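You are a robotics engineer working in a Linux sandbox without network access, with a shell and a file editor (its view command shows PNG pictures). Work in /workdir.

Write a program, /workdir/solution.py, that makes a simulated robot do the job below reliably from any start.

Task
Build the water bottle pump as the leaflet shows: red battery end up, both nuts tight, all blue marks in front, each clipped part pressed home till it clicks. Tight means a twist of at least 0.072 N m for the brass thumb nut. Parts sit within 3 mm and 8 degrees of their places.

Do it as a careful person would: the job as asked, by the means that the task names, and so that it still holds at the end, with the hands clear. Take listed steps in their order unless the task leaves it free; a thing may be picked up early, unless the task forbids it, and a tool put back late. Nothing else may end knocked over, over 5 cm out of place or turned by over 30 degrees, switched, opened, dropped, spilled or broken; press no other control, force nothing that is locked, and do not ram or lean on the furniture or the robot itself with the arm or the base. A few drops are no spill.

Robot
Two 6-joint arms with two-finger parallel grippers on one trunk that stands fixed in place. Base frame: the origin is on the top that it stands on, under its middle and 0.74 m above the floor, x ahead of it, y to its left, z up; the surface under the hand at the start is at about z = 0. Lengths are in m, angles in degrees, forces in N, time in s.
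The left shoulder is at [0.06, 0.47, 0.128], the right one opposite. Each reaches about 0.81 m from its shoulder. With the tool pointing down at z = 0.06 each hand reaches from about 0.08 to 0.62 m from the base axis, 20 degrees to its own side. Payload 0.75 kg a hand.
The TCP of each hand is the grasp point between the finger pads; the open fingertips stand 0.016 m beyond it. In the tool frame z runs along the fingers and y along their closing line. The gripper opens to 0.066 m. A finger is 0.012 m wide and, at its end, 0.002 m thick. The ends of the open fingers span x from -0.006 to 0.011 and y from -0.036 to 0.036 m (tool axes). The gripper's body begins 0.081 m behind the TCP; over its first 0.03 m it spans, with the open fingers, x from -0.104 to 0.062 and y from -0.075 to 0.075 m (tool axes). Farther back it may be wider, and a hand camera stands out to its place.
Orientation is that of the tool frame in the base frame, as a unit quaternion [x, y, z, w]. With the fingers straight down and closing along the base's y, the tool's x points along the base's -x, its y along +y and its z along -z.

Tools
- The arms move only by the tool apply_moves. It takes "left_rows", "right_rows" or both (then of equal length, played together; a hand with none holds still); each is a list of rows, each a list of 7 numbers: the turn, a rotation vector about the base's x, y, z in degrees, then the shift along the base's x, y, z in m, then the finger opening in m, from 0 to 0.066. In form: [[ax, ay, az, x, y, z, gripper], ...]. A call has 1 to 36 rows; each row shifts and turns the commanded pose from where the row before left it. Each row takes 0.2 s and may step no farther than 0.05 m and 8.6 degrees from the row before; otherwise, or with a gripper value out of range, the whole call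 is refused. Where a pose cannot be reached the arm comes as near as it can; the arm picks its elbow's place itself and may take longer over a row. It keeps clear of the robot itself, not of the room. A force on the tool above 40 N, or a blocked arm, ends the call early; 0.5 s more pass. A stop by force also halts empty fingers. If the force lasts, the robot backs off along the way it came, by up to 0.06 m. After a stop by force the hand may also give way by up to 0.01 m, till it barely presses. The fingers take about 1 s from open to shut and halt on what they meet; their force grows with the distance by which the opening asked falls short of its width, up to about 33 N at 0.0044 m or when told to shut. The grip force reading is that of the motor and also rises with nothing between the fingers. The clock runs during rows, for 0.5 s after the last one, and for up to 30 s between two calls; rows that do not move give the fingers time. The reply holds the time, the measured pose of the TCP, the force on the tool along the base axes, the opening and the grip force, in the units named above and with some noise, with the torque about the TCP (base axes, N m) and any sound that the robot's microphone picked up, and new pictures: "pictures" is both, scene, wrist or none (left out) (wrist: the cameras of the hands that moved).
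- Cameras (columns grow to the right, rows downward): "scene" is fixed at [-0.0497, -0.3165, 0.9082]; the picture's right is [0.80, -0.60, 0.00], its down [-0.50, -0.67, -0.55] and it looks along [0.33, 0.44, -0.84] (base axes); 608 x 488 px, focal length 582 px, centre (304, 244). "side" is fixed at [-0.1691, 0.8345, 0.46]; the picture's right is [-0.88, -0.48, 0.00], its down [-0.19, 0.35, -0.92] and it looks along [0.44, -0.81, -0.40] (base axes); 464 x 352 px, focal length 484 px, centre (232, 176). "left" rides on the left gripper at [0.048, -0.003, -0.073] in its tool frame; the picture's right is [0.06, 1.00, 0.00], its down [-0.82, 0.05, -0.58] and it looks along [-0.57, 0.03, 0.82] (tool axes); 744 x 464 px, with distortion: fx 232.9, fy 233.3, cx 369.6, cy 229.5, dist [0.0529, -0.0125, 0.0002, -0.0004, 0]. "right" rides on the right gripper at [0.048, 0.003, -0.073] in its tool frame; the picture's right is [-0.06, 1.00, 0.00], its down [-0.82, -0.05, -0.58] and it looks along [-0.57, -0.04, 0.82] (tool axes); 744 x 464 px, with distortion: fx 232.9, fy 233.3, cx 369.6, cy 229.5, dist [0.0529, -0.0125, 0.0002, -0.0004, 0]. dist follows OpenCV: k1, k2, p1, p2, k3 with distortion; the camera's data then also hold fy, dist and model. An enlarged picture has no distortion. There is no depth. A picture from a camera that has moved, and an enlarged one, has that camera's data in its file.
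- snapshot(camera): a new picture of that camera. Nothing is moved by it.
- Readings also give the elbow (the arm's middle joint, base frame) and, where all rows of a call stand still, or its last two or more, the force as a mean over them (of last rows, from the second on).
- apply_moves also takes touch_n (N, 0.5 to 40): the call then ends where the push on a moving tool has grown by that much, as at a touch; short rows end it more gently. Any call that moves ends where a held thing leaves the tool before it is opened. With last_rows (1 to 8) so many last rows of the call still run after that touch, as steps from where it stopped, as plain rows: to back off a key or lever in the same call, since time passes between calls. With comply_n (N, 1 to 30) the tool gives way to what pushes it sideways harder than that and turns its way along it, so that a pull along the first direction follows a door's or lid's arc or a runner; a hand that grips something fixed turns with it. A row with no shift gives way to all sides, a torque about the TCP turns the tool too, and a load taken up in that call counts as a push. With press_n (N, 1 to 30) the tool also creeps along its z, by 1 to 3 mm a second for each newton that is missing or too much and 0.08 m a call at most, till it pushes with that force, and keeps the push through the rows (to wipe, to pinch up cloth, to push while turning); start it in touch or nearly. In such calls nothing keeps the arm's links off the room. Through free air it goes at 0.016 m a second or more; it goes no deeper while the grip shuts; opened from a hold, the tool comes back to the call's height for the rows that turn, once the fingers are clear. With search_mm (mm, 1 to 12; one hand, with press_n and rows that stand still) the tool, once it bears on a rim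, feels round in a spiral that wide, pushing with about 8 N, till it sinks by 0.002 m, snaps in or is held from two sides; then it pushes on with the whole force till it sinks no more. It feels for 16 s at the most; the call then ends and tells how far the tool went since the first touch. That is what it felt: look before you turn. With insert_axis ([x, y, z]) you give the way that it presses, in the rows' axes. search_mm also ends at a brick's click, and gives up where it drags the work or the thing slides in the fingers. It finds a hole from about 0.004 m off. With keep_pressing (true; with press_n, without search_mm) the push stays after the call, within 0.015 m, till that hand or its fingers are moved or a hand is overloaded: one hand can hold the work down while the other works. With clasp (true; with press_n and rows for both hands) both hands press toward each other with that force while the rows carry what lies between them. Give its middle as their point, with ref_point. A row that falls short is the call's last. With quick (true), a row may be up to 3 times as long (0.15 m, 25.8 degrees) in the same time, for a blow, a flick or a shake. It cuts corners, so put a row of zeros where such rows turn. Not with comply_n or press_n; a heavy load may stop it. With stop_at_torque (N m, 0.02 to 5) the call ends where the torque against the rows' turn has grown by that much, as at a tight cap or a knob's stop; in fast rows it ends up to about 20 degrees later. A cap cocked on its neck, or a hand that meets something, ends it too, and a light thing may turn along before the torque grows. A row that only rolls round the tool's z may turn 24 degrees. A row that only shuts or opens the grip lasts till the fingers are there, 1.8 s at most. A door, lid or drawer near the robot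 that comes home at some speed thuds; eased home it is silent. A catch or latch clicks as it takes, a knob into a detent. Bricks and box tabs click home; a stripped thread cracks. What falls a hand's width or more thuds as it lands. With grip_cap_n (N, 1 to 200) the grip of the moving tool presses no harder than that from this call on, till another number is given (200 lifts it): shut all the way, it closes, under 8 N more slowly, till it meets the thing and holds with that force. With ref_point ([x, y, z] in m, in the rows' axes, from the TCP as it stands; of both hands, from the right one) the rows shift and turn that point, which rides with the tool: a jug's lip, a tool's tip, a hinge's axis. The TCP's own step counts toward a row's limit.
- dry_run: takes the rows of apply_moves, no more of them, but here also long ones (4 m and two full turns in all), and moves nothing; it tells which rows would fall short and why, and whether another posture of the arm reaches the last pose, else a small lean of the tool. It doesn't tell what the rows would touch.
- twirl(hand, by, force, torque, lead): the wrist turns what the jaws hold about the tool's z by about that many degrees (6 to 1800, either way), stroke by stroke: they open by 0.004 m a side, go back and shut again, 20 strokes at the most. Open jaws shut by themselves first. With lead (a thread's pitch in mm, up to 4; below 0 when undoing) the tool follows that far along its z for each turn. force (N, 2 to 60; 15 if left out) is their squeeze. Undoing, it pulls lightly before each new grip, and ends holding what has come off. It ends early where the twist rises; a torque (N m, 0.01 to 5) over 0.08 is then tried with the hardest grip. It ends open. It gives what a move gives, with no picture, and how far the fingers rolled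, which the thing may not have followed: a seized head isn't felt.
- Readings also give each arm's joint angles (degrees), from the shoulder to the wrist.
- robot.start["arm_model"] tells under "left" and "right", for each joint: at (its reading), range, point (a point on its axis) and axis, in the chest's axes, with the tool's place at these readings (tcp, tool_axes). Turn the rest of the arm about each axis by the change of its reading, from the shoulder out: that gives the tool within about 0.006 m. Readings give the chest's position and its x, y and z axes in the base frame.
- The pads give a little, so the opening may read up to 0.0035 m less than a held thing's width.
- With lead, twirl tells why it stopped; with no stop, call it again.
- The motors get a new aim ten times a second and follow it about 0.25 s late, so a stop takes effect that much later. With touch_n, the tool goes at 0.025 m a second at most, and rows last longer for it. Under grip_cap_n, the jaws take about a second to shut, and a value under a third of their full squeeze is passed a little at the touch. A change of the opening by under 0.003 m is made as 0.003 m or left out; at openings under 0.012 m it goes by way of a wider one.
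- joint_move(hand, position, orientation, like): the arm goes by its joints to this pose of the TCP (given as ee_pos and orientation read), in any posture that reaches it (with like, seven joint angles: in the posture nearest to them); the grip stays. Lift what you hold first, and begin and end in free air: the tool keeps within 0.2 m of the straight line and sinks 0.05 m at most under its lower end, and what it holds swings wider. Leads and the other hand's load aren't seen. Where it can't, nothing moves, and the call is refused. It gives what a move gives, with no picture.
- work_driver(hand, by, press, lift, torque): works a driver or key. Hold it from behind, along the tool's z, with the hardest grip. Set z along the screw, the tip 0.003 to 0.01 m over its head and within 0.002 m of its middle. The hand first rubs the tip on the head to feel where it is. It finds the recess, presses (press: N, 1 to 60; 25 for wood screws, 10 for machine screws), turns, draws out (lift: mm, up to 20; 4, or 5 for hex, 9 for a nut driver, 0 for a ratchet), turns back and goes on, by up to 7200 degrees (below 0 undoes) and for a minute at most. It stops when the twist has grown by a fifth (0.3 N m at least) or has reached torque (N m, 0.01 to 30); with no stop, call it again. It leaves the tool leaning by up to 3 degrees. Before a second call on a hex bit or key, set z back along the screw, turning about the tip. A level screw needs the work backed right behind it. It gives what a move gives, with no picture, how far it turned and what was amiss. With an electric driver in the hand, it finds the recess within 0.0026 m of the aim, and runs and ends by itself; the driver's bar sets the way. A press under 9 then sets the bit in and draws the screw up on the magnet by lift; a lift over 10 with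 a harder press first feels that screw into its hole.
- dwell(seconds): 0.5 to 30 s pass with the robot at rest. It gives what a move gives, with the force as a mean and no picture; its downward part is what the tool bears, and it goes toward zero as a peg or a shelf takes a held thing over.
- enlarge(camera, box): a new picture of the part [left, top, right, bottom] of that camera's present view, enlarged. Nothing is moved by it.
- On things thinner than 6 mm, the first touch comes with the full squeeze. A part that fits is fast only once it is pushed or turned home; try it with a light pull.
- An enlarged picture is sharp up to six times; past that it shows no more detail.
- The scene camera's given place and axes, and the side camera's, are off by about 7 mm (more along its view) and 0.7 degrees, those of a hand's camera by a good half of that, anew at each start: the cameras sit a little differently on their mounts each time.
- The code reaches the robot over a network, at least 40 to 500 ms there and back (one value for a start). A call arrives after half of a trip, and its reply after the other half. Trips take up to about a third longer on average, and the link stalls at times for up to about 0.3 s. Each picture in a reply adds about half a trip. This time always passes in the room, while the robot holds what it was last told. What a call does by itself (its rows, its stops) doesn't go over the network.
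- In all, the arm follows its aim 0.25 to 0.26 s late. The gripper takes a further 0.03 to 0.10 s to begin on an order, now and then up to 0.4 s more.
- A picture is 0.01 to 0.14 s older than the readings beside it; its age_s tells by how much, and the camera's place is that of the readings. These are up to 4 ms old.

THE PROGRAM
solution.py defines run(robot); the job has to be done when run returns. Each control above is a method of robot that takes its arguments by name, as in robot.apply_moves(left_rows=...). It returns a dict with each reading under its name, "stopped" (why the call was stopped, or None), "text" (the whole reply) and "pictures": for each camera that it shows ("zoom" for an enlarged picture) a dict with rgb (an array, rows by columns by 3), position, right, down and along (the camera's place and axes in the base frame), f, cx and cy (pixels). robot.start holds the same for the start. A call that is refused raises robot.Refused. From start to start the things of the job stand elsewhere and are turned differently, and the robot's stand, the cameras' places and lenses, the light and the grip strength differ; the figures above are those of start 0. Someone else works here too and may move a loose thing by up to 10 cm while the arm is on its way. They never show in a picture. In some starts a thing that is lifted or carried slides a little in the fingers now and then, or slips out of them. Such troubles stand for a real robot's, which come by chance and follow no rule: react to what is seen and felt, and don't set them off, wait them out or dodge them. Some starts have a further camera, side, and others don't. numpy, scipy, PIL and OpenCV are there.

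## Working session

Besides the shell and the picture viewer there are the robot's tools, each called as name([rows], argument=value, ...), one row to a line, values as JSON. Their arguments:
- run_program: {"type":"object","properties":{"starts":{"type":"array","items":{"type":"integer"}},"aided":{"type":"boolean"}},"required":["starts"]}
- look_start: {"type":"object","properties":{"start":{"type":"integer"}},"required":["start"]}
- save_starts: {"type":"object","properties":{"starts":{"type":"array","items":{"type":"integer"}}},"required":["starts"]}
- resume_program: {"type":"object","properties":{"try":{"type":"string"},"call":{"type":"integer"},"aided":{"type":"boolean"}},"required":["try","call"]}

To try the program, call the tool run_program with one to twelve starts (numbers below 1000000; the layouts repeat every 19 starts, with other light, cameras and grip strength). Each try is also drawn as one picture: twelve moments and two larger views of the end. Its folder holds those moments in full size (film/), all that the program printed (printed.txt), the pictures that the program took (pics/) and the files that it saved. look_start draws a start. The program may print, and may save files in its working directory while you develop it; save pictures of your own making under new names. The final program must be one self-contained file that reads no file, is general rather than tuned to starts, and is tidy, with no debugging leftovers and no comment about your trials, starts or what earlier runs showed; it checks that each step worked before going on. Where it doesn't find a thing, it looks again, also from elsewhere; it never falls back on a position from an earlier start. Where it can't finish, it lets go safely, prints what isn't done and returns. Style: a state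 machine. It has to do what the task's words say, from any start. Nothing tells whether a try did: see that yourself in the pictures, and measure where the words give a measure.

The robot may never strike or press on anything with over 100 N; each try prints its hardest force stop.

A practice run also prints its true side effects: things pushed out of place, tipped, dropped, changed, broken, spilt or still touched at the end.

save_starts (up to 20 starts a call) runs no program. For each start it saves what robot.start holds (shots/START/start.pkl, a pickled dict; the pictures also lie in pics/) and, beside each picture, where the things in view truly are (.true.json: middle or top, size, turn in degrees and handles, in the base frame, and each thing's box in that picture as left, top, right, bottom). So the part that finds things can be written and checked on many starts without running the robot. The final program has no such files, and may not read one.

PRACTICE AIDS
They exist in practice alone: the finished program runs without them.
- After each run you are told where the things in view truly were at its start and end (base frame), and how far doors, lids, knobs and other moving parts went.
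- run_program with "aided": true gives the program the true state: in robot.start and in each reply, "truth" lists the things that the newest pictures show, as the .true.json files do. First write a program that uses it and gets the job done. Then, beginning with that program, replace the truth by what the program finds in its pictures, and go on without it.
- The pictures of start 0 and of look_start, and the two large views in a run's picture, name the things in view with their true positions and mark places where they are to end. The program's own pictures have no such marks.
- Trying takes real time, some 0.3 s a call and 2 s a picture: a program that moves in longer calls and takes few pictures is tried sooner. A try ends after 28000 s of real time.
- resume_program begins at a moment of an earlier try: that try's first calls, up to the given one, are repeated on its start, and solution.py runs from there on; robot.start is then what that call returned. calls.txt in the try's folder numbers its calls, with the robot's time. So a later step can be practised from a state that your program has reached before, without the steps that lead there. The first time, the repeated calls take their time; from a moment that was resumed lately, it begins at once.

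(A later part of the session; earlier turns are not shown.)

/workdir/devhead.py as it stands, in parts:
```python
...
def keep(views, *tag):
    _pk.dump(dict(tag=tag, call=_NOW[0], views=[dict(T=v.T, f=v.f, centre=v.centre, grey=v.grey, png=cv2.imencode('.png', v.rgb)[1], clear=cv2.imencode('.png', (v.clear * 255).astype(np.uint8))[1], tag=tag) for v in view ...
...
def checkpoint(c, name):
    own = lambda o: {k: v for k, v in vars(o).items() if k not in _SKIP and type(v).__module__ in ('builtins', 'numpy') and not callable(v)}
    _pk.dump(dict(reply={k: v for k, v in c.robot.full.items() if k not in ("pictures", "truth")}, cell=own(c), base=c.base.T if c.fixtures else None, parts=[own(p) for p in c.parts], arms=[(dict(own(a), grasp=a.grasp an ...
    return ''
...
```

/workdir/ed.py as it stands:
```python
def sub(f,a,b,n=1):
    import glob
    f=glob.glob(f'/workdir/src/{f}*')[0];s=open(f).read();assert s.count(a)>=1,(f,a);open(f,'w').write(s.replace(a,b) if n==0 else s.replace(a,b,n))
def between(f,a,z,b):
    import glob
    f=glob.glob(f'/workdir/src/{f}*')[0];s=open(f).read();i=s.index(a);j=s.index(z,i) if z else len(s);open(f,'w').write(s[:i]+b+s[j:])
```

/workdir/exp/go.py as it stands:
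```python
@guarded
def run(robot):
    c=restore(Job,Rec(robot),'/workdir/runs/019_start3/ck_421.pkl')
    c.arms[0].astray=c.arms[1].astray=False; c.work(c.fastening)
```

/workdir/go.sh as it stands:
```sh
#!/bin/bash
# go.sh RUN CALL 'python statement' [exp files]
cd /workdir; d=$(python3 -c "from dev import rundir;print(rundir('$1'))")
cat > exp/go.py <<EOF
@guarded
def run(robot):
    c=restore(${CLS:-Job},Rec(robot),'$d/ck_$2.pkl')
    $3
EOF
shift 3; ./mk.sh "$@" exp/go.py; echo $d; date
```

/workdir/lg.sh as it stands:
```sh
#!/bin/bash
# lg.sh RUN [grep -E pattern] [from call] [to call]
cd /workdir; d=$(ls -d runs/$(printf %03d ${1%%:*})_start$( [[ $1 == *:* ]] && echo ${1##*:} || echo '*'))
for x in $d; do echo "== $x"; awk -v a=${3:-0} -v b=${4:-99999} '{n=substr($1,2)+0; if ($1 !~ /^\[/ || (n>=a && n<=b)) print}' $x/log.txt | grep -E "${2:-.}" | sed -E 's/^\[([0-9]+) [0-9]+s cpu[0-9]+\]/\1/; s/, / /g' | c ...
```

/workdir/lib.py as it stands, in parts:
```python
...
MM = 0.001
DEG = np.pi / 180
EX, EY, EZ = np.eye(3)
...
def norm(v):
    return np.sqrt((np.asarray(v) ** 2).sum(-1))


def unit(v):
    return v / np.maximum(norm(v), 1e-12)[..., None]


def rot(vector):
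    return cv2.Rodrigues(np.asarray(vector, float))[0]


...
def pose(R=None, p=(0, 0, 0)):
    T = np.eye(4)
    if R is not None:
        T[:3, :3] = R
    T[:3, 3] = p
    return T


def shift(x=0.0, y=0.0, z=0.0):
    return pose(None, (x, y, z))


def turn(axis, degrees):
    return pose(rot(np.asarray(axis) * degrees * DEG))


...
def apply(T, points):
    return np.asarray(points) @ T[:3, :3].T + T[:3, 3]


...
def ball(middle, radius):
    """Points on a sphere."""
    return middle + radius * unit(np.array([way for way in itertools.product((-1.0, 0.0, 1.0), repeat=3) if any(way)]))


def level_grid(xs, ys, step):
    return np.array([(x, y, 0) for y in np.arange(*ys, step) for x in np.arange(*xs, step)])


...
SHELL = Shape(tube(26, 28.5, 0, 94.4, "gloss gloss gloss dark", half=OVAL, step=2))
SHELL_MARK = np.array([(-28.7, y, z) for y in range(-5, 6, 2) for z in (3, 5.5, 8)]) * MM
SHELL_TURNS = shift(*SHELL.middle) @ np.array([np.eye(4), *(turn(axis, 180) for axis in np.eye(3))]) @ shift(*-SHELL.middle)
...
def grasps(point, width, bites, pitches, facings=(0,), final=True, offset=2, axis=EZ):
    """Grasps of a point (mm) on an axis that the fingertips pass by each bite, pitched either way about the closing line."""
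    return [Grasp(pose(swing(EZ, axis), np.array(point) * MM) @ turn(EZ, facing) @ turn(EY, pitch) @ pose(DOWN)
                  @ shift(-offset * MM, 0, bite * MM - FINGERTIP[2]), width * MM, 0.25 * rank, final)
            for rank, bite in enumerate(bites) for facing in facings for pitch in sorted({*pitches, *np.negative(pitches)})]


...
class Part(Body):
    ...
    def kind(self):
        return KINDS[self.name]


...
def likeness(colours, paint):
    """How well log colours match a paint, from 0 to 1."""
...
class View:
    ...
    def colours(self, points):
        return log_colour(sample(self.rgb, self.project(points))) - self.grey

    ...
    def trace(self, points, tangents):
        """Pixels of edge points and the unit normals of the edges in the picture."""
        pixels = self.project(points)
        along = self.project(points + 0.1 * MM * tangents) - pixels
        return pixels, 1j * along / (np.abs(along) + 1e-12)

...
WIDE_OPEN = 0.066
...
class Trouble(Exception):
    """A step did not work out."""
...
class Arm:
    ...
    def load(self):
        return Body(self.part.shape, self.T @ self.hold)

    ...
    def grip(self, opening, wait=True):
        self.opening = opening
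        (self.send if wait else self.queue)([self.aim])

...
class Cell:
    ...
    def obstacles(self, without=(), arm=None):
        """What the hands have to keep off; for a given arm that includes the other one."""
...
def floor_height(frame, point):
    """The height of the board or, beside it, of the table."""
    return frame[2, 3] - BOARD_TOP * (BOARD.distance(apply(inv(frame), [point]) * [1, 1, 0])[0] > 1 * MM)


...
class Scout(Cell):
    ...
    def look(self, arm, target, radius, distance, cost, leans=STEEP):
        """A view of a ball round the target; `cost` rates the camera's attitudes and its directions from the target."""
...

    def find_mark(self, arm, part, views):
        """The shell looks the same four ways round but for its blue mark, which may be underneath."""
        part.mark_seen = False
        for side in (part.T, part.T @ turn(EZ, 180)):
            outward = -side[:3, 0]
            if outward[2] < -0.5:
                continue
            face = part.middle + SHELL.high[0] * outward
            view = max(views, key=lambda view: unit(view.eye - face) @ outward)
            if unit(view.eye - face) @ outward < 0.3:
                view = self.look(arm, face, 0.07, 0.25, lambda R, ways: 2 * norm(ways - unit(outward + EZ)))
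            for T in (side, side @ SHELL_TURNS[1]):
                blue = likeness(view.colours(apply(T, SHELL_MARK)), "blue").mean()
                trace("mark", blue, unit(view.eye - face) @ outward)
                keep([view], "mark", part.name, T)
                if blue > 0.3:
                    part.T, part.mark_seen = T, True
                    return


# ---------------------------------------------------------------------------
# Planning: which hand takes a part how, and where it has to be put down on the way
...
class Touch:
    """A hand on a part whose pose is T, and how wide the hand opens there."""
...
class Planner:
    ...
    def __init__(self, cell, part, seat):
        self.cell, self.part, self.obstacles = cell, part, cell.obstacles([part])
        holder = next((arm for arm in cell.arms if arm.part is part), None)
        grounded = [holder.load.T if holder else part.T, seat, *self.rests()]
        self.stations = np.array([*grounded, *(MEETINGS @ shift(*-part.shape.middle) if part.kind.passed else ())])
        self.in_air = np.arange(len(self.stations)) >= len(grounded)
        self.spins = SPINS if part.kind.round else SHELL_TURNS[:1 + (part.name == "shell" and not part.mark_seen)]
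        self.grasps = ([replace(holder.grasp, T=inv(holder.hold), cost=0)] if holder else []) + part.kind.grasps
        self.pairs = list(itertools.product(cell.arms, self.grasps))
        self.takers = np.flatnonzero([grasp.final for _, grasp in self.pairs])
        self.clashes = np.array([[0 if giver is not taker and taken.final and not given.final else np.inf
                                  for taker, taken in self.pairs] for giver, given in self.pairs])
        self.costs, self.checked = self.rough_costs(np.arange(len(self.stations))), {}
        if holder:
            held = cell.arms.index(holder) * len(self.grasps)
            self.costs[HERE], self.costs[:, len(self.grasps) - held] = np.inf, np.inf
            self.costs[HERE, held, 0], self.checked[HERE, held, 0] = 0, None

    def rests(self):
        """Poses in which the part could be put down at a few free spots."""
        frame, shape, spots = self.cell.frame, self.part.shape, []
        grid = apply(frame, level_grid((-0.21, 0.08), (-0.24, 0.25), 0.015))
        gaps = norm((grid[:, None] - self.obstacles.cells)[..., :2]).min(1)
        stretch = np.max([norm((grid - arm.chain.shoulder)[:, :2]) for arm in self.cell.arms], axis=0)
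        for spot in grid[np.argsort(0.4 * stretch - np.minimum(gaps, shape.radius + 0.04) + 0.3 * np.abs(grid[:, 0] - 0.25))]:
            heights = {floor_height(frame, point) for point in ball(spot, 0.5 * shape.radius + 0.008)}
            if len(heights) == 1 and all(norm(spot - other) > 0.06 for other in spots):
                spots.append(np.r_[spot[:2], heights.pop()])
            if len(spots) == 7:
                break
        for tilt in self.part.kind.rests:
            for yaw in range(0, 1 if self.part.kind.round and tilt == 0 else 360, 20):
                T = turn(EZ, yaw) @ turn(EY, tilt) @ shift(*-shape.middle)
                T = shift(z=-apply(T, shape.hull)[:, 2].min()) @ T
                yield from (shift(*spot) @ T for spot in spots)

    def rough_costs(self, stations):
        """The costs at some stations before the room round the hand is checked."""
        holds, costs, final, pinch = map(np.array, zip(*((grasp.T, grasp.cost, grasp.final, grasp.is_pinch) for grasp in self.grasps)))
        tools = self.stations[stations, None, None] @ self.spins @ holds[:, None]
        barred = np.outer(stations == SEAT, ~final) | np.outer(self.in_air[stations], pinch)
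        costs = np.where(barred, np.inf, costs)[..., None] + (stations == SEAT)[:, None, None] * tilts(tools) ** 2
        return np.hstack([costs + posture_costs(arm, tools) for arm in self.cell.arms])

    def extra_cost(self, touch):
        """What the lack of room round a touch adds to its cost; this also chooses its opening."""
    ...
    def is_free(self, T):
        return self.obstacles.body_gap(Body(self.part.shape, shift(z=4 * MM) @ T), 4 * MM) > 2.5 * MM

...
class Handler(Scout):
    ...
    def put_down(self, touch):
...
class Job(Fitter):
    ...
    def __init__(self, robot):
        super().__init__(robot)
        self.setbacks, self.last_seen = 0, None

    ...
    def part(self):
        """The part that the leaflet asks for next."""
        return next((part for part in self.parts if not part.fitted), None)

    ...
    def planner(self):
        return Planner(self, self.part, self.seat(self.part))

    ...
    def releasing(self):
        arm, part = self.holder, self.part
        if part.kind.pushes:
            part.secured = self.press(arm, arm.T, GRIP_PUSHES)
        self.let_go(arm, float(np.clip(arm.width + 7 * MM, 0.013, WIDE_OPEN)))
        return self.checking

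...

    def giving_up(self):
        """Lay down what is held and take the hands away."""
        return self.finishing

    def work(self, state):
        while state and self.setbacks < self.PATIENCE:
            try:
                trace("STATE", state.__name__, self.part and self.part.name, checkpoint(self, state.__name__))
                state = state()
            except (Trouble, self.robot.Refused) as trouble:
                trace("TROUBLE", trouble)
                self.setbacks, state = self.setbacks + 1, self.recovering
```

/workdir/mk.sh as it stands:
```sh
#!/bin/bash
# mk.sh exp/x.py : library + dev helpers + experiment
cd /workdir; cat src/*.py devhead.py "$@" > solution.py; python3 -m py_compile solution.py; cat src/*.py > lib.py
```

```bash
cd /workdir && cat > /tmp/e.py <<'EOF'
from ed import *
between('g_','    def find_mark',None,'''    def find_mark(self, arm, part, views):
        """The shell looks the same four ways round but for its blue mark, which may be underneath if it lies."""
        sides, part.mark_seen = [side for side in (part.T, part.T @ turn(EZ, 180)) if side[2, 0] < 0.5], False
        for aside, side in itertools.product((0, 40, -40), sides):
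            outward = -side[:3, 0]
            face = part.middle + SHELL.high[0] * outward
            view = max(views, key=lambda view: unit(view.eye - face) @ outward)
            if aside or unit(view.eye - face) @ outward < 0.3:
                slant = unit(rot(EZ * aside * DEG) @ outward + EZ)
                view = self.look(arm, face, 0.07, 0.25, lambda R, ways: 2 * norm(ways - slant))
            for T in (side, side @ SHELL_TURNS[1]):
                blue = likeness(view.colours(apply(T, SHELL_MARK)), "blue").mean()
                trace("mark", blue, unit(view.eye - face) @ outward)
                keep([view], "mark", part.name, T)
                if blue > 0.3:
                    part.T, part.mark_seen = T, True
                    return
            if len(sides) == 1:
                return
        raise Trouble("the shell's blue mark is not to be seen")
''')
between('h_','    def rests(self):','    def rough_costs','''    def rests(self, ways_up):
        """Poses in which the part could be put down, each of some ways up, at a few free spots."""
        frame, shape, spots = self.cell.frame, self.part.shape, []
        grid = apply(frame, level_grid((-0.21, 0.08), (-0.24, 0.25), 0.015))
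        gaps = norm((grid[:, None] - self.obstacles.cells)[..., :2]).min(1)
        stretch = np.max([norm((grid - arm.chain.shoulder)[:, :2]) for arm in self.cell.arms], axis=0)
        for spot in grid[np.argsort(0.4 * stretch - np.minimum(gaps, shape.radius + 0.04) + 0.3 * np.abs(grid[:, 0] - 0.25))]:
            heights = {floor_height(frame, point) for point in ball(spot, 0.5 * shape.radius + 0.008)}
            if len(heights) == 1 and all(norm(spot - other) > 0.06 for other in spots):
                spots.append(np.r_[spot[:2], heights.pop()])
            if len(spots) == 7:
                break
        for way_up in ways_up:
            for yaw in range(0, 1 if self.part.kind.round and way_up[2, 2] == 1 else 360, 20):
                T = turn(EZ, yaw) @ way_up @ shift(*-shape.middle)
                T = shift(z=-apply(T, shape.hull)[:, 2].min()) @ T
                yield from (shift(*spot) @ T for spot in spots)

    def laying(self, arm):
        """A touch at which the part comes down on a free spot just as an arm holds it."""
        for T in self.rests([pose(arm.load.T[:3, :3])]):
            touch = Touch(arm, self.grasps[0], T)
            if self.is_free(T) and self.extra_cost(touch) < 1:
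                return touch
        raise Trouble(f"there is no room to lay the {self.part.name} down")

''')
sub('h_','*self.rests()]','*self.rests([turn(EY, tilt) for tilt in part.kind.rests])]')
between('k_','    def giving_up',None,'''    def giving_up(self):
        """Lay down what is held and take the hands away."""
        while arm := self.holder:
            self.put_down(self.planner().laying(arm))
        return self.finishing

    def work(self, state):
        while state and self.setbacks < self.PATIENCE + 4:
            try:
                trace("STATE", state.__name__, self.part and self.part.name, checkpoint(self, state.__name__))
                state = state()
                if self.setbacks >= self.PATIENCE and state not in (None, self.going_on, self.finishing):
                    state = self.giving_up
            except (Trouble, self.robot.Refused, np.linalg.LinAlgError) as trouble:
                trace("TROUBLE", trouble)
                self.setbacks, self.trouble, state = self.setbacks + 1, trouble, self.recovering
        if self.part:
            print(f"Not finished ({self.trouble}). Not fitted:", ", ".join(part.name for part in self.parts if not part.fitted))


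def run(robot):
    job = Job(robot)
    job.work(job.getting_ready)
''')
sub('k_','self.setbacks, self.last_seen = 0, None','self.setbacks, self.trouble, self.last_seen = 0, None, None')
EOF
python3 /tmp/e.py 2>&1 || PYTHONPATH=/workdir python3 /tmp/e.py; ./go.sh 21 547 "c.last_seen=c.frame[:3,3]; c.work(c.locating)"
```

```text
/workdir/runs/021_start3
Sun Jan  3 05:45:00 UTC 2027
```

resume_program(try="021_start3", call=547)

```text
start 3: the program ran to its end; ended at 1114 s after 80 calls; force stops 0; side effects: wp shell is still touched; picture: runs/022_start3/film.png
truly, at the start (base frame, m): red valve middle [0.394, 0.338, 0.017], turned -26.0 degrees; blue battery middle [0.328, 0.196, 0.042], turned 158.0 degrees; white spacer middle [0.31, 0.25, 0.043], turned -90.0 degrees; white spacer middle [0.31, 0.31, 0.043], turned -90.0 degrees; green circuit board middle [0.395, 0.25, 0.027], turned -90.0 degrees; blue lamp ring middle [0.146, -0.161, 0.004], turned 96.0 degrees; pump head middle [0.355, 0.365, 0.02], turned 75.0 degrees; pump motor middle [0.262, 0.137, 0.021], turned -40.0 degrees; brass thumb nut middle [0.24, -0.015, 0.014], turned -90.0 degrees; brass thumb nut middle [0.24, -0.07, 0.014], turned -90.0 degrees; black pump shell middle [0.415, -0.016, 0.038], turned 169.0 degrees; grey pump lid middle [0.304, -0.076, 0.022], turned 100.0 degrees; silver key middle [0.215, -0.138, 0.017], turned 42.0 degrees; steel spout middle [0.401, -0.114, 0.016], turned 142.0 degrees; green staff t-shirt middle [0.588, 0.398, 0.048], its own corners (two of the hem, then the upper outer ends) [[0.682, 0.406, 0.008], [0.578, 0.378, 0.006], [0.668, 0.527, 0.016], [0.657, 0.338, 0.005]], the middle of its top edge [0.477, 0.43, 0.008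], 12% lying open; tea towel middle [0.291, 0.532, 0.02], its own corners [[0.404, 0.457, 0.029], [0.404, 0.606, 0.005], [0.19, 0.606, 0.005], [0.182, 0.461, 0.024]], 25% lying open
truly, at the end (base frame, m): blue battery middle [0.345, 0.07, 0.082], turned 110.0 degrees; white spacer middle [0.346, 0.12, 0.082], turned 27.0 degrees; white spacer middle [0.345, 0.051, 0.082], turned -154.0 degrees; green circuit board middle [0.345, 0.086, 0.121], turned -91.0 degrees; blue lamp ring middle [0.146, -0.161, 0.004], turned 96.0 degrees; pump head middle [0.345, 0.096, 0.066], turned -1.0 degrees; pump motor middle [0.345, 0.096, 0.092], turned 111.0 degrees; brass thumb nut middle [0.346, 0.119, 0.123], turned -140.0 degrees; brass thumb nut middle [0.344, 0.051, 0.123], turned 136.0 degrees; black pump shell middle [0.309, 0.121, 0.31], turned -137.0 degrees; grey pump lid middle [0.304, -0.076, 0.022], turned 100.0 degrees; silver key middle [0.215, -0.138, 0.017], turned 42.0 degrees; steel spout middle [0.401, -0.115, 0.015], turned 143.0 degrees; pump base middle [0.345, 0.085, 0.067], turned -91.0 degrees; pump parts board middle [0.325, 0.085, 0.026], turned -90.0 degrees; bottle pump leaflet middle [0.621, 0.007, 0.133], turned -91.0 degrees
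Not finished (0.0684 is not a number from 0 to 0.066). Not fitted: shell, lid, spout, ring, key
```

```bash
cd /workdir; ./lg.sh 22 | grep -v approach | head -90
```

```text
== runs/022_start3
547 STATE locating shell 
551 inspect shell 0.692 [0.69 0.69 0.66] [-0.13 -0.54 -0.4] [1.0 0.0 -0.0]
551 mark 0.0 0.868
551 mark 0.0 0.868
551 STATE taking shell 
551 plan shell 2.137 r(44,-8 t60@79 x@-101 p150 c0.12 o7.0) r(19,6 t30@120 x@120 p150 c0.12 o7.0) l(23,8 t0@0 x@30 p0 c0.0 o4.5) l(34,8 t0@0 x@89 p0 c0.0 o3.0)
555 last look shell 0.773 [-0.0 0.03 -0.05 0.14 -0.38 0.75]
561 gripped 2.6 5.0 33.6
563 hold shell 0.712 0.742 204 [1.45 -0.38 -6.11 0.63 0.23 1.1] 2.6
563 STATE carrying shell 
563 plan shell 1.246 held r(19,6 t30@117 x@113 p150 c0 o7.0) l(23,8 t0@0 x@30 p0 c0.0 o4.5) l(34,8 t0@0 x@89 p0 c0.0 o3.0)
566 hold shell 0.831 0.837 204 [0.22 0.24 -0.19 -0.16 -0.08 0.02] 2.6
570   sink 4.0 [-0.57 1.94 -1.25] [0.7 -0.7 6.8] 
571   sink 4.0 [-0.7 2.47 -1.43] [0.9 -1.8 11.9] 
572   sink 6.5 [-0.73 2.56 -1.36] [0.1 -1.6 10.0] 
574 STATE locating shell 
579 inspect shell 0.753 [0.76 0.76 0.76] [-0.76 -1.24 0.32] [0.0 -0.0 -1.0]
579 mark 1.0 0.386
579 STATE taking shell 
579 plan shell 3.266 l(24,9 t30@-150 x@-150 p150 c0.0 o4.5) l(30,16 t60@-90 x@90 p150 c0.0 o4.5) r(30,8 t60@90 x@90 p30 c0.0 o4.5) r(34,8 t30@89 x@-91 p30 c0.0 o3.0)
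584 last look shell 0.72 [0.05 0.0 0.01 -0.53 -0.11 -0.02]
589 gripped 56.4 57.0 33.3
591 hold shell 0.818 0.818 295 [-0.33 -0.1 -0.01 -0.02 0.15 -0.3] 56.4
591 STATE carrying shell 
591 plan shell 2.946 held l(30,16 t60@-90 x@90 p150 c0 o4.5) r(30,8 t60@90 x@90 p30 c0.0 o4.5) r(34,8 t30@89 x@-91 p30 c0.0 o3.0)
593 hold shell 0.631 0.631 295 [0.0 -0.07 -0.01 0.07 0.0 0.03] 56.4
597 meeting 0.705 [0.02 0.13 -0.05 0.33 1.53 -0.48]
601 last look shell 0.686 [-0.06 -0.09 -0.03 0.17 -0.77 0.09]
606 gripped 56.4 57.0 32.8
606 TROUBLE 0.0684 is not a number from 0 to 0.066
606 STATE recovering shell 
607    > dwell {'seconds': 1.2} None []
607 TROUBLE 0.0684 is not a number from 0 to 0.066
607 STATE recovering shell 
608    > dwell {'seconds': 1.2} None []
608 TROUBLE 0.0684 is not a number from 0 to 0.066
608 STATE recovering shell 
609    > dwell {'seconds': 1.2} None []
609 TROUBLE 0.0684 is not a number from 0 to 0.066
609 STATE recovering shell 
610    > dwell {'seconds': 1.2} None []
610 TROUBLE 0.0684 is not a number from 0 to 0.066
610 STATE recovering shell 
611    > dwell {'seconds': 1.2} None []
611 TROUBLE 0.0684 is not a number from 0 to 0.066
611 STATE recovering shell 
612    > dwell {'seconds': 1.2} None []
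612 TROUBLE 0.0684 is not a number from 0 to 0.066
612 STATE recovering shell 
613    > dwell {'seconds': 1.2} None []
613 TROUBLE 0.0684 is not a number from 0 to 0.066
613 STATE recovering shell 
614    > dwell {'seconds': 1.2} None []
614 TROUBLE 0.0684 is not a number from 0 to 0.066
614 STATE recovering shell 
615    > dwell {'seconds': 1.2} None []
615 TROUBLE 0.0684 is not a number from 0 to 0.066
615 STATE recovering shell 
616    > dwell {'seconds': 1.2} None []
616 TROUBLE 0.0684 is not a number from 0 to 0.066
```

View /workdir/runs/022_start3/film.png

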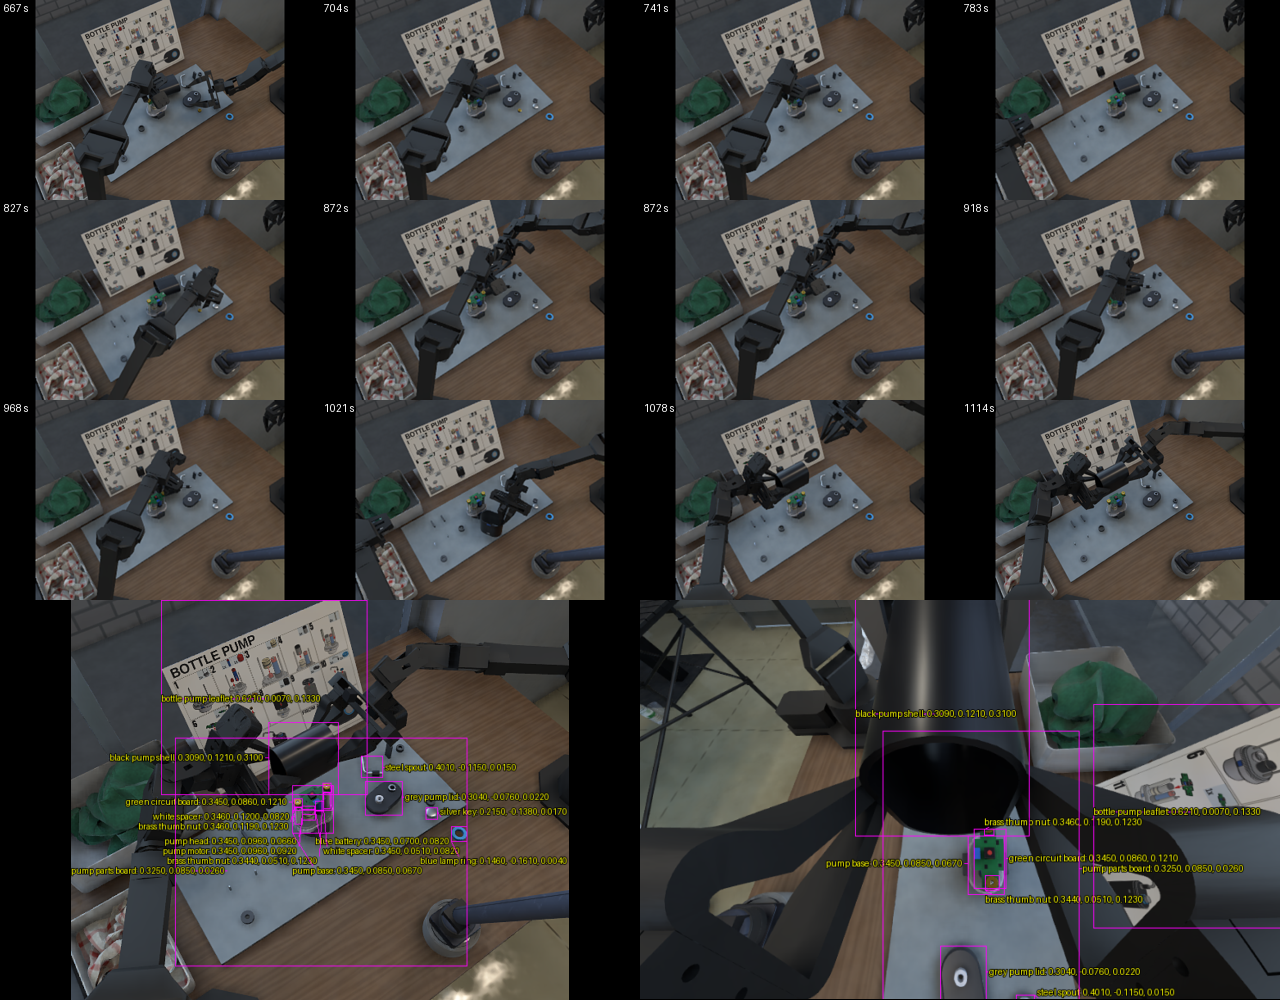

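```bash
cd /workdir && python3 - <<'EOF'
from ed import *
sub('e_','''        self.opening = opening
        (self.send''','''        self.opening = min(opening, WIDE_OPEN)
        (self.send''')
sub('k_','float(np.clip(arm.width + 7 * MM, 0.013, WIDE_OPEN))','max(arm.width + 7 * MM, 0.013)')
EOF
./go.sh 21 547 "c.last_seen=c.frame[:3,3]; c.work(c.locating)"
```

```text
/workdir/runs/021_start3
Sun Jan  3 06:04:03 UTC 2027
```

resume_program(try="021_start3", call=547)

```text
start 3: the program ran to its end; ended at 2058 s after 655 calls; force stops 0; side effects: none; picture: runs/023_start3/film.png
truly, at the start (base frame, m): red valve middle [0.394, 0.338, 0.017], turned -26.0 degrees; blue battery middle [0.328, 0.196, 0.042], turned 158.0 degrees; white spacer middle [0.31, 0.25, 0.043], turned -90.0 degrees; white spacer middle [0.31, 0.31, 0.043], turned -90.0 degrees; green circuit board middle [0.395, 0.25, 0.027], turned -90.0 degrees; blue lamp ring middle [0.146, -0.161, 0.004], turned 96.0 degrees; pump head middle [0.355, 0.365, 0.02], turned 75.0 degrees; pump motor middle [0.262, 0.137, 0.021], turned -40.0 degrees; brass thumb nut middle [0.24, -0.015, 0.014], turned -90.0 degrees; brass thumb nut middle [0.24, -0.07, 0.014], turned -90.0 degrees; black pump shell middle [0.415, -0.016, 0.038], turned 169.0 degrees; grey pump lid middle [0.304, -0.076, 0.022], turned 100.0 degrees; silver key middle [0.215, -0.138, 0.017], turned 42.0 degrees; steel spout middle [0.401, -0.114, 0.016], turned 142.0 degrees; green staff t-shirt middle [0.588, 0.398, 0.048], its own corners (two of the hem, then the upper outer ends) [[0.682, 0.406, 0.008], [0.578, 0.378, 0.006], [0.668, 0.527, 0.016], [0.657, 0.338, 0.005]], the middle of its top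 edge [0.477, 0.43, 0.008], 12% lying open; tea towel middle [0.291, 0.532, 0.02], its own corners [[0.404, 0.457, 0.029], [0.404, 0.606, 0.005], [0.19, 0.606, 0.005], [0.182, 0.461, 0.024]], 25% lying open
truly, at the end (base frame, m): blue battery middle [0.346, 0.069, 0.082], turned 112.0 degrees; white spacer middle [0.345, 0.119, 0.082], turned 29.0 degrees; white spacer middle [0.346, 0.05, 0.082], turned -153.0 degrees; green circuit board middle [0.345, 0.085, 0.121], turned -90.0 degrees; blue lamp ring middle [0.345, 0.069, 0.153], turned -128.0 degrees; pump head middle [0.345, 0.095, 0.066], turned 1.0 degrees; pump motor middle [0.345, 0.095, 0.092], turned 112.0 degrees; black pump shell middle [0.345, 0.084, 0.09], turned -91.0 degrees; grey pump lid middle [0.345, 0.084, 0.145], turned -92.0 degrees; silver key middle [0.345, 0.068, 0.16], turned -97.0 degrees; steel spout middle [0.347, 0.143, 0.177], turned -92.0 degrees; tea towel middle [0.291, 0.532, 0.02], its own corners [[0.404, 0.457, 0.029], [0.404, 0.606, 0.005], [0.19, 0.606, 0.005], [0.182, 0.461, 0.024]], 25% lying open; white towel tub middle [0.293, 0.53, 0.025], turned -90.0 degrees; green staff t-shirt middle [0.588, 0.398, 0.048], its own corners (two of the hem, then the upper outer ends) [[0.682, 0.406, 0.008], [0.578, 0.378, 0.006], [0.668, 0.527, 0.016], [0.657, 0.338, 0.005]], the middle of its top edge [0.477, 0.43, 0.008], 12% lying open; teal vegetable brush middle [0.287, 0.736, 0.012], turned -178.0 degrees; grey laundry tub middle [0.58, 0.42, 0.043], turned -90.0 degrees
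solution.py:20: RuntimeWarning: overflow encountered in square
  return np.sqrt((np.asarray(v) ** 2).sum(-1))
solution.py:1040: RuntimeWarning: overflow encountered in matmul
  miss = wanted - J @ (np.clip(q, aim + steer @ lead + sag - friction, aim + steer @ lead + sag + friction) - q)
solution.py:1040: RuntimeWarning: invalid value encountered in matmul
  miss = wanted - J @ (np.clip(q, aim + steer @ lead + sag - friction, aim + steer @ lead + sag + friction) - q)
```

```bash
cd /workdir; W=150 ./lg.sh 23 . 606 | grep -vE "approach|pump " | head -150
```

```text
== runs/023_start3
607 gripped 56.4 57.0 32.6
611 hold shell 0.686 0.681 170 [-0.22 0.04 0.05 0.73 0.34 -0.21] 56.4
611 STATE carrying shell 
611 plan shell 1.401 held r(23,8 t30@50 x@-130 p30 c0 o4.5) l(23,8 t0@0 x@50 p0 c0.0 o4.5) l(34,8 t0@0 x@89 p0 c0.0 o3.0)
613    > apply_moves {} stopped in row 19 (right hand): the held thing left the tool; the commanded pose is now the measured one ["right joints allow 
613 TROUBLE stopped in row 19 (right hand): the held thing left the tool; the commanded pose is now the measured one
613 STATE recovering shell 
614    > dwell {'seconds': 0.5} None []
615    > dwell {'seconds': 1.2} None []
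615 STATE locating shell 
616    > joint_move {'hand': 'right'} None []
619 identify shell 0.713 1 0.84 [110.38 174.21 39.66]
619 identified shell
623 inspect shell 0.646 [0.16 0.65 0.65] [4.52 -4.83 -3.99] [0.99 -0.13 0.08]
623 mark 0.0 0.846
623 mark 0.0 0.846
623 STATE taking shell 
623 plan shell 1.937 r(14,12 t46@112 x@127 p140 c0.0 o7.0) r(27,5 t40@120 x@-60 p140 c0.0 o7.0) l(23,2 t0@0 x@30 p0 c0.0 o4.5) l(34,8 t0@0 x@89 p0 c0.
627 last look shell 0.647 [0.04 0.08 0.07 0.88 -0.17 -0.88]
632 gripped 2.6 5.0 33.3
634 hold shell 0.659 0.698 176 [-0.51 1.24 2.04 -0.81 -0.05 -0.43] 2.6
634 STATE carrying shell 
634 plan shell 1.381 held r(27,4 t42@119 x@-57 p138 c0 o7.0) l(23,2 t0@0 x@30 p0 c0.0 o4.5) l(34,8 t0@0 x@89 p0 c0.0 o3.0)
637 hold shell 0.644 0.697 175 [0.19 0.23 0.87 -0.17 0.06 -0.12] 2.6
641   sink 4.0 [-0.35 0.79 -1.29] [3.4 2.8 -0.4] 
642   sink 4.0 [2.03 1.41 -1.21] [3.6 2.1 6.0] 
643   sink 6.5 [3.12 1.94 -1.06] [3.2 0.9 10.2] 
645 STATE locating shell 
650 inspect shell 0.735 [0.75 0.74 0.74] [-3.89 -2.05 0.23] [0.0 -0.0 -1.0]
650 mark 1.0 0.308
650 STATE taking shell 
650 plan shell 3.354 l(23,3 t30@-152 x@28 p150 c0.0 o4.5) l(30,16 t60@-90 x@-90 p150 c0.0 o4.5) r(30,8 t60@90 x@90 p30 c0.0 o4.5) r(34,8 t30@89 x@-91 
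654 last look shell 0.693 [0.14 0.04 0.12 -0.67 -0.25 -0.21]
659 gripped 56.4 57.0 33.4
661 hold shell 0.679 0.681 164 [-1.33 -0.07 0.63 -0.59 -0.17 -0.61] 56.4
661 STATE carrying shell 
661 plan shell 2.948 held l(30,16 t60@-88 x@-89 p150 c0 o4.5) r(30,8 t60@90 x@90 p30 c0.0 o4.5) r(34,8 t30@89 x@-91 p30 c0.0 o3.0)
663 hold shell 0.64 0.64 190 [0.52 -2.52 0.07 0.52 0.09 -0.38] 56.4
667 meeting 0.733 [-0.13 0.12 0.22 -0.27 0.78 -0.19]
671 last look shell 0.689 [-0.06 -0.01 -0.01 0.43 -0.81 -0.17]
676 gripped 56.4 57.0 33.3
680 hold shell 0.64 0.644 176 [0.18 0.01 -0.16 0.49 -0.31 0.79] 56.4
680 STATE carrying shell 
680 plan shell 0.649 held r(34,8 t30@89 x@-92 p30 c0 o3.0)
684 hold shell 0.608 0.434 201 [-0.2 -4.19 0.1 -5.34 0.34 3.98] 56.4
689 gauge shell 0.513 482 [0.29 0.56 0.48 0.09 0.73 -0.31]
689 TROUBLE Singular matrix
689 STATE recovering shell 
690    > dwell {'seconds': 0.5} None []
691    > dwell {'seconds': 1.2} None []
693 hold shell 0.603 0.603 202 [0.8 0.28 0.34 0.45 -0.01 -0.53] 56.4
693 STATE carrying shell 
693 plan shell 1.365 held r(23,8 t26@70 x@-110 p26 c0 o4.5) l(23,8 t0@0 x@70 p0 c0.0 o4.5) l(34,8 t0@0 x@89 p0 c0.0 o3.0)
697 hold shell 0.6 0.6 203 [-0.01 0.0 -0.03 0.02 0.06 0.05] 56.4
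701   sink 4.0 [0.18 0.71 2.71] [1.7 3.6 1.2] 
702   sink 4.0 [0.0 1.01 0.62] [-0.1 2.2 1.3] 
703   sink 4.0 [-0.08 1.17 -1.14] [0.4 2.4 6.0] 
704   sink 4.0 [-0.13 1.29 -1.22] [0.4 2.3 8.2] 
705   sink 6.5 [-0.13 1.43 -1.26] [0.0 -1.1 11.8] 
707 STATE locating shell 
712 inspect shell 0.681 [0.69 0.69 0.69] [-0.95 -0.82 1.09] [-0.0 -0.0 1.0]
714 mark 0.0 0.43
714 mark 0.0 0.43
714 mark 1.0 0.712
714 STATE taking shell 
714 plan shell 0.203 l(23,8 t0@-13 x@70 p0 c0.0 o4.5) l(34,8 t0@0 x@89 p0 c0.0 o3.0)
717 last look shell 0.805 [-0.06 -0.07 -0.19 -0.64 -0.23 -0.62]
722 gripped 56.4 57.0 33.2
724 hold shell 0.834 0.834 286 [-0.06 -0.21 0.28 -0.71 0.33 -0.42] 56.4
724 STATE carrying shell 
724 plan shell 0.051 held l(34,8 t0@104 x@90 p0 c0 o3.0)
727 hold shell 0.758 0.758 286 [0.02 -0.02 0.0 -0.03 -0.01 0.03] 56.4
732 gauge shell 0.712 477 [-0.42 -0.25 0.89 0.48 0.27 0.56]
742   sink 4.0 [-0.6 0.12 81.57] [4.4 -7.2 2.0] 
743   sink 8.222 [-0.14 -0.31 75.23] [4.3 -5.8 2.2] 
744   sink 9.0 [0.13 -0.53 67.15] [4.9 -6.4 2.0] 
745   sink 9.0 [-0.96 1.07 58.17] [4.7 -5.8 0.6] 
746   sink 9.0 [-1.22 0.9 46.38] [5.6 -7.6 0.7] 
747   sink 9.0 [-0.76 0.2 36.75] [4.2 -5.8 2.2] 
748   sink 9.0 [-0.86 0.65 25.95] [4.6 -5.9 1.3] 
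749   sink 9.0 [-0.82 0.57 14.03] [4.5 -5.2 0.3] 
750   sink 9.0 [-0.39 0.53 2.68] [5.1 -4.9 0.2] 
751   sink 4.0 [0.28 -0.48 1.72] [2.2 -3.1 10.2] 
751 sunk shell 0 1.72
751 STATE releasing shell 
752   press 6 [-0.03 0.17 0.0] [1.5 -2.4 8.2] 
753   press 11 [-0.56 0.44 -0.4] [0.9 -2.0 11.4] 
754   press 16 [-0.42 0.57 -0.8] [0.9 -2.9 16.2] 
756 STATE checking shell 
761 RESULT shell 0.64 [-0.17 0.0 -1.26 0.06 0.25 1.02]
761 STATE clipping shell 
768   sink 4.0 [0.1 -0.99 4.68] [2.5 -2.5 1.1] 
769   sink 4.0 [-0.1 -0.61 1.28] [3.6 -4.2 5.6] 
770   sink 4.0 [-0.05 -0.8 1.26] [3.1 -4.2 8.9] 
771   sink 6.5 [-0.29 -0.61 1.22] [1.9 -3.2 11.7] 
772   press 8 [-0.42 0.34 1.34] [-2.1 2.6 7.1] 
773   press 14 [-0.04 0.14 1.15] [-1.0 2.2 11.8] 
774   press 20 [-0.17 0.12 1.06] [0.5 0.2 17.4] 
775    > apply_moves {} None ["left joints allow a turn about the tool's z of: [280.0 -60.0]" 'heard: snap']
775   press 25 [-0.15 -0.21 0.05] [0.2 0.5 20.1] snap
776 STATE going_on shell 
776 STATE locating lid 
781 inspect lid 0.586 [0.59 0.59 0.59] [0.45 -0.12 -0.25] [0.0 -0.0 1.0]
781 STATE taking lid 
781 plan lid 0.66 l(30,-8 t15@-80 x@100 p15 c0.0 o4.5) l(34,8 t15@89 x@-91 p15 c0.0 o3.0)
785 last look lid 0.68 [-0.05 0.0 0.05 -1.75 -0.38 -0.11]
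790 gripped 55.8 57.0 33.0
792 hold lid 0.653 0.653 344 [0.17 -0.3 -0.38 -0.89 0.22 -0.95] 55.8
792 STATE carrying lid 
792 plan lid 0.468 held l(34,8 t16@90 x@-91 p16 c0 o3.0)
795 hold lid 0.637 0.637 338 [-0.21 -0.05 0.03 -0.01 0.04 -0.01] 55.8
800 gauge lid 0.529 633 [-0.01 -0.17 0.13 0.98 -0.17 0.03]
813   sink 4.0 [0.69 0.55 4.72] [4.6 -6.9 0.7] 
814   sink 4.725 [0.84 0.44 3.98] [2.8 -7.0 6.2] 
815   sink 6.5 [0.75 0.28 3.91] [3.1 -5.8 9.1] 
815 sunk lid 0 3.911
825   sink 4.0 [0.15 -0.09 4.41] [4.1 -6.9 3.7] 
826   sink 4.407 [0.03 0.08 4.25] [4.9 -6.9 7.5] 
827   sink 6.5 [-0.55 -0.03 3.87] [3.7 -5.8 12.6] 
827 sunk lid 1 3.867
829 hold lid 0.62 0.62 338 [-0.0 0.03 0.18 -0.1 0.92 0.04] 55.8
834 gauge lid 0.537 622 [0.11 -0.06 0.03 0.86 -0.18 0.09]
844   sink 4.0 [0.44 0.15 4.24] [3.5 -5.6 4.6] 
845   sink 4.0 [0.44 -0.11 4.12] [1.3 -3.2 4.4] 
846   sink 6.5 [0.4 -0.26 4.09] [2.8 -5.3 8.8] 
846 sunk lid 2 4.093
853   sink 4.0 [0.67 -0.23 4.66] [5.1 -7.6 4.2] 
854   sink 4.661 [0.38 -0.02 4.41] [4.8 -7.2 5.5] 
855   sink 6.5 [0.41 -0.26 4.26] [3.2 -5.2 9.8] 
855 sunk lid 3 4.264
859   sink 4.0 [0.03 0.39 4.51] [3.4 -6.2 6.4] 
860   sink 4.069 [-0.18 0.22 4.37] [3.2 -5.3 10.1] 
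861   sink 6.5 [-0.33 -0.04 4.31] [2.1 -3.3 13.9] 
861 sunk lid 4 4.312
865   sink 4.0 [0.22 -0.46 4.35] [3.7 -7.6 3.3] 
866   sink 4.351 [-0.09 -0.14 4.21] [4.6 -7.7 5.9] 
867   sink 6.5 [-0.35 -0.17 4.11] [2.8 -7.0 9.9] 
867 sunk lid 5 4.112
869 hold lid 0.615 0.615 337 [-0.15 0.12 0.11 -0.12 0.89 0.15] 55.8
874 gauge lid 0.555 626 [0.09 -0.14 -0.0 0.91 -0.06 -0.08]
881   sink 4.0 [-0.02 -0.77 4.39] [2.6 -4.4 2.1] 
882   sink 4.0 [-0.13 -0.35 4.15] [5.7 -9.5 5.3] 
883   sink 6.5 [0.18 -0.71 3.68] [3.0 -5.5 7.9] 
883 sunk lid 6 3.68
890   sink 4.0 [-0.02 -0.19 4.15] [2.5 -4.3 2.6] 
891   sink 4.15 [-0.32 0.0 4.02] [2.7 -4.2 4.7] 
892   sink 6.5 [-0.44 -0.03 3.86] [2.5 -5.4 10.6] 
892 sunk lid 7 3.862
896   sink 4.0 [0.66 -0.3 4.73] [0.1 0.4 -0.2] 
```

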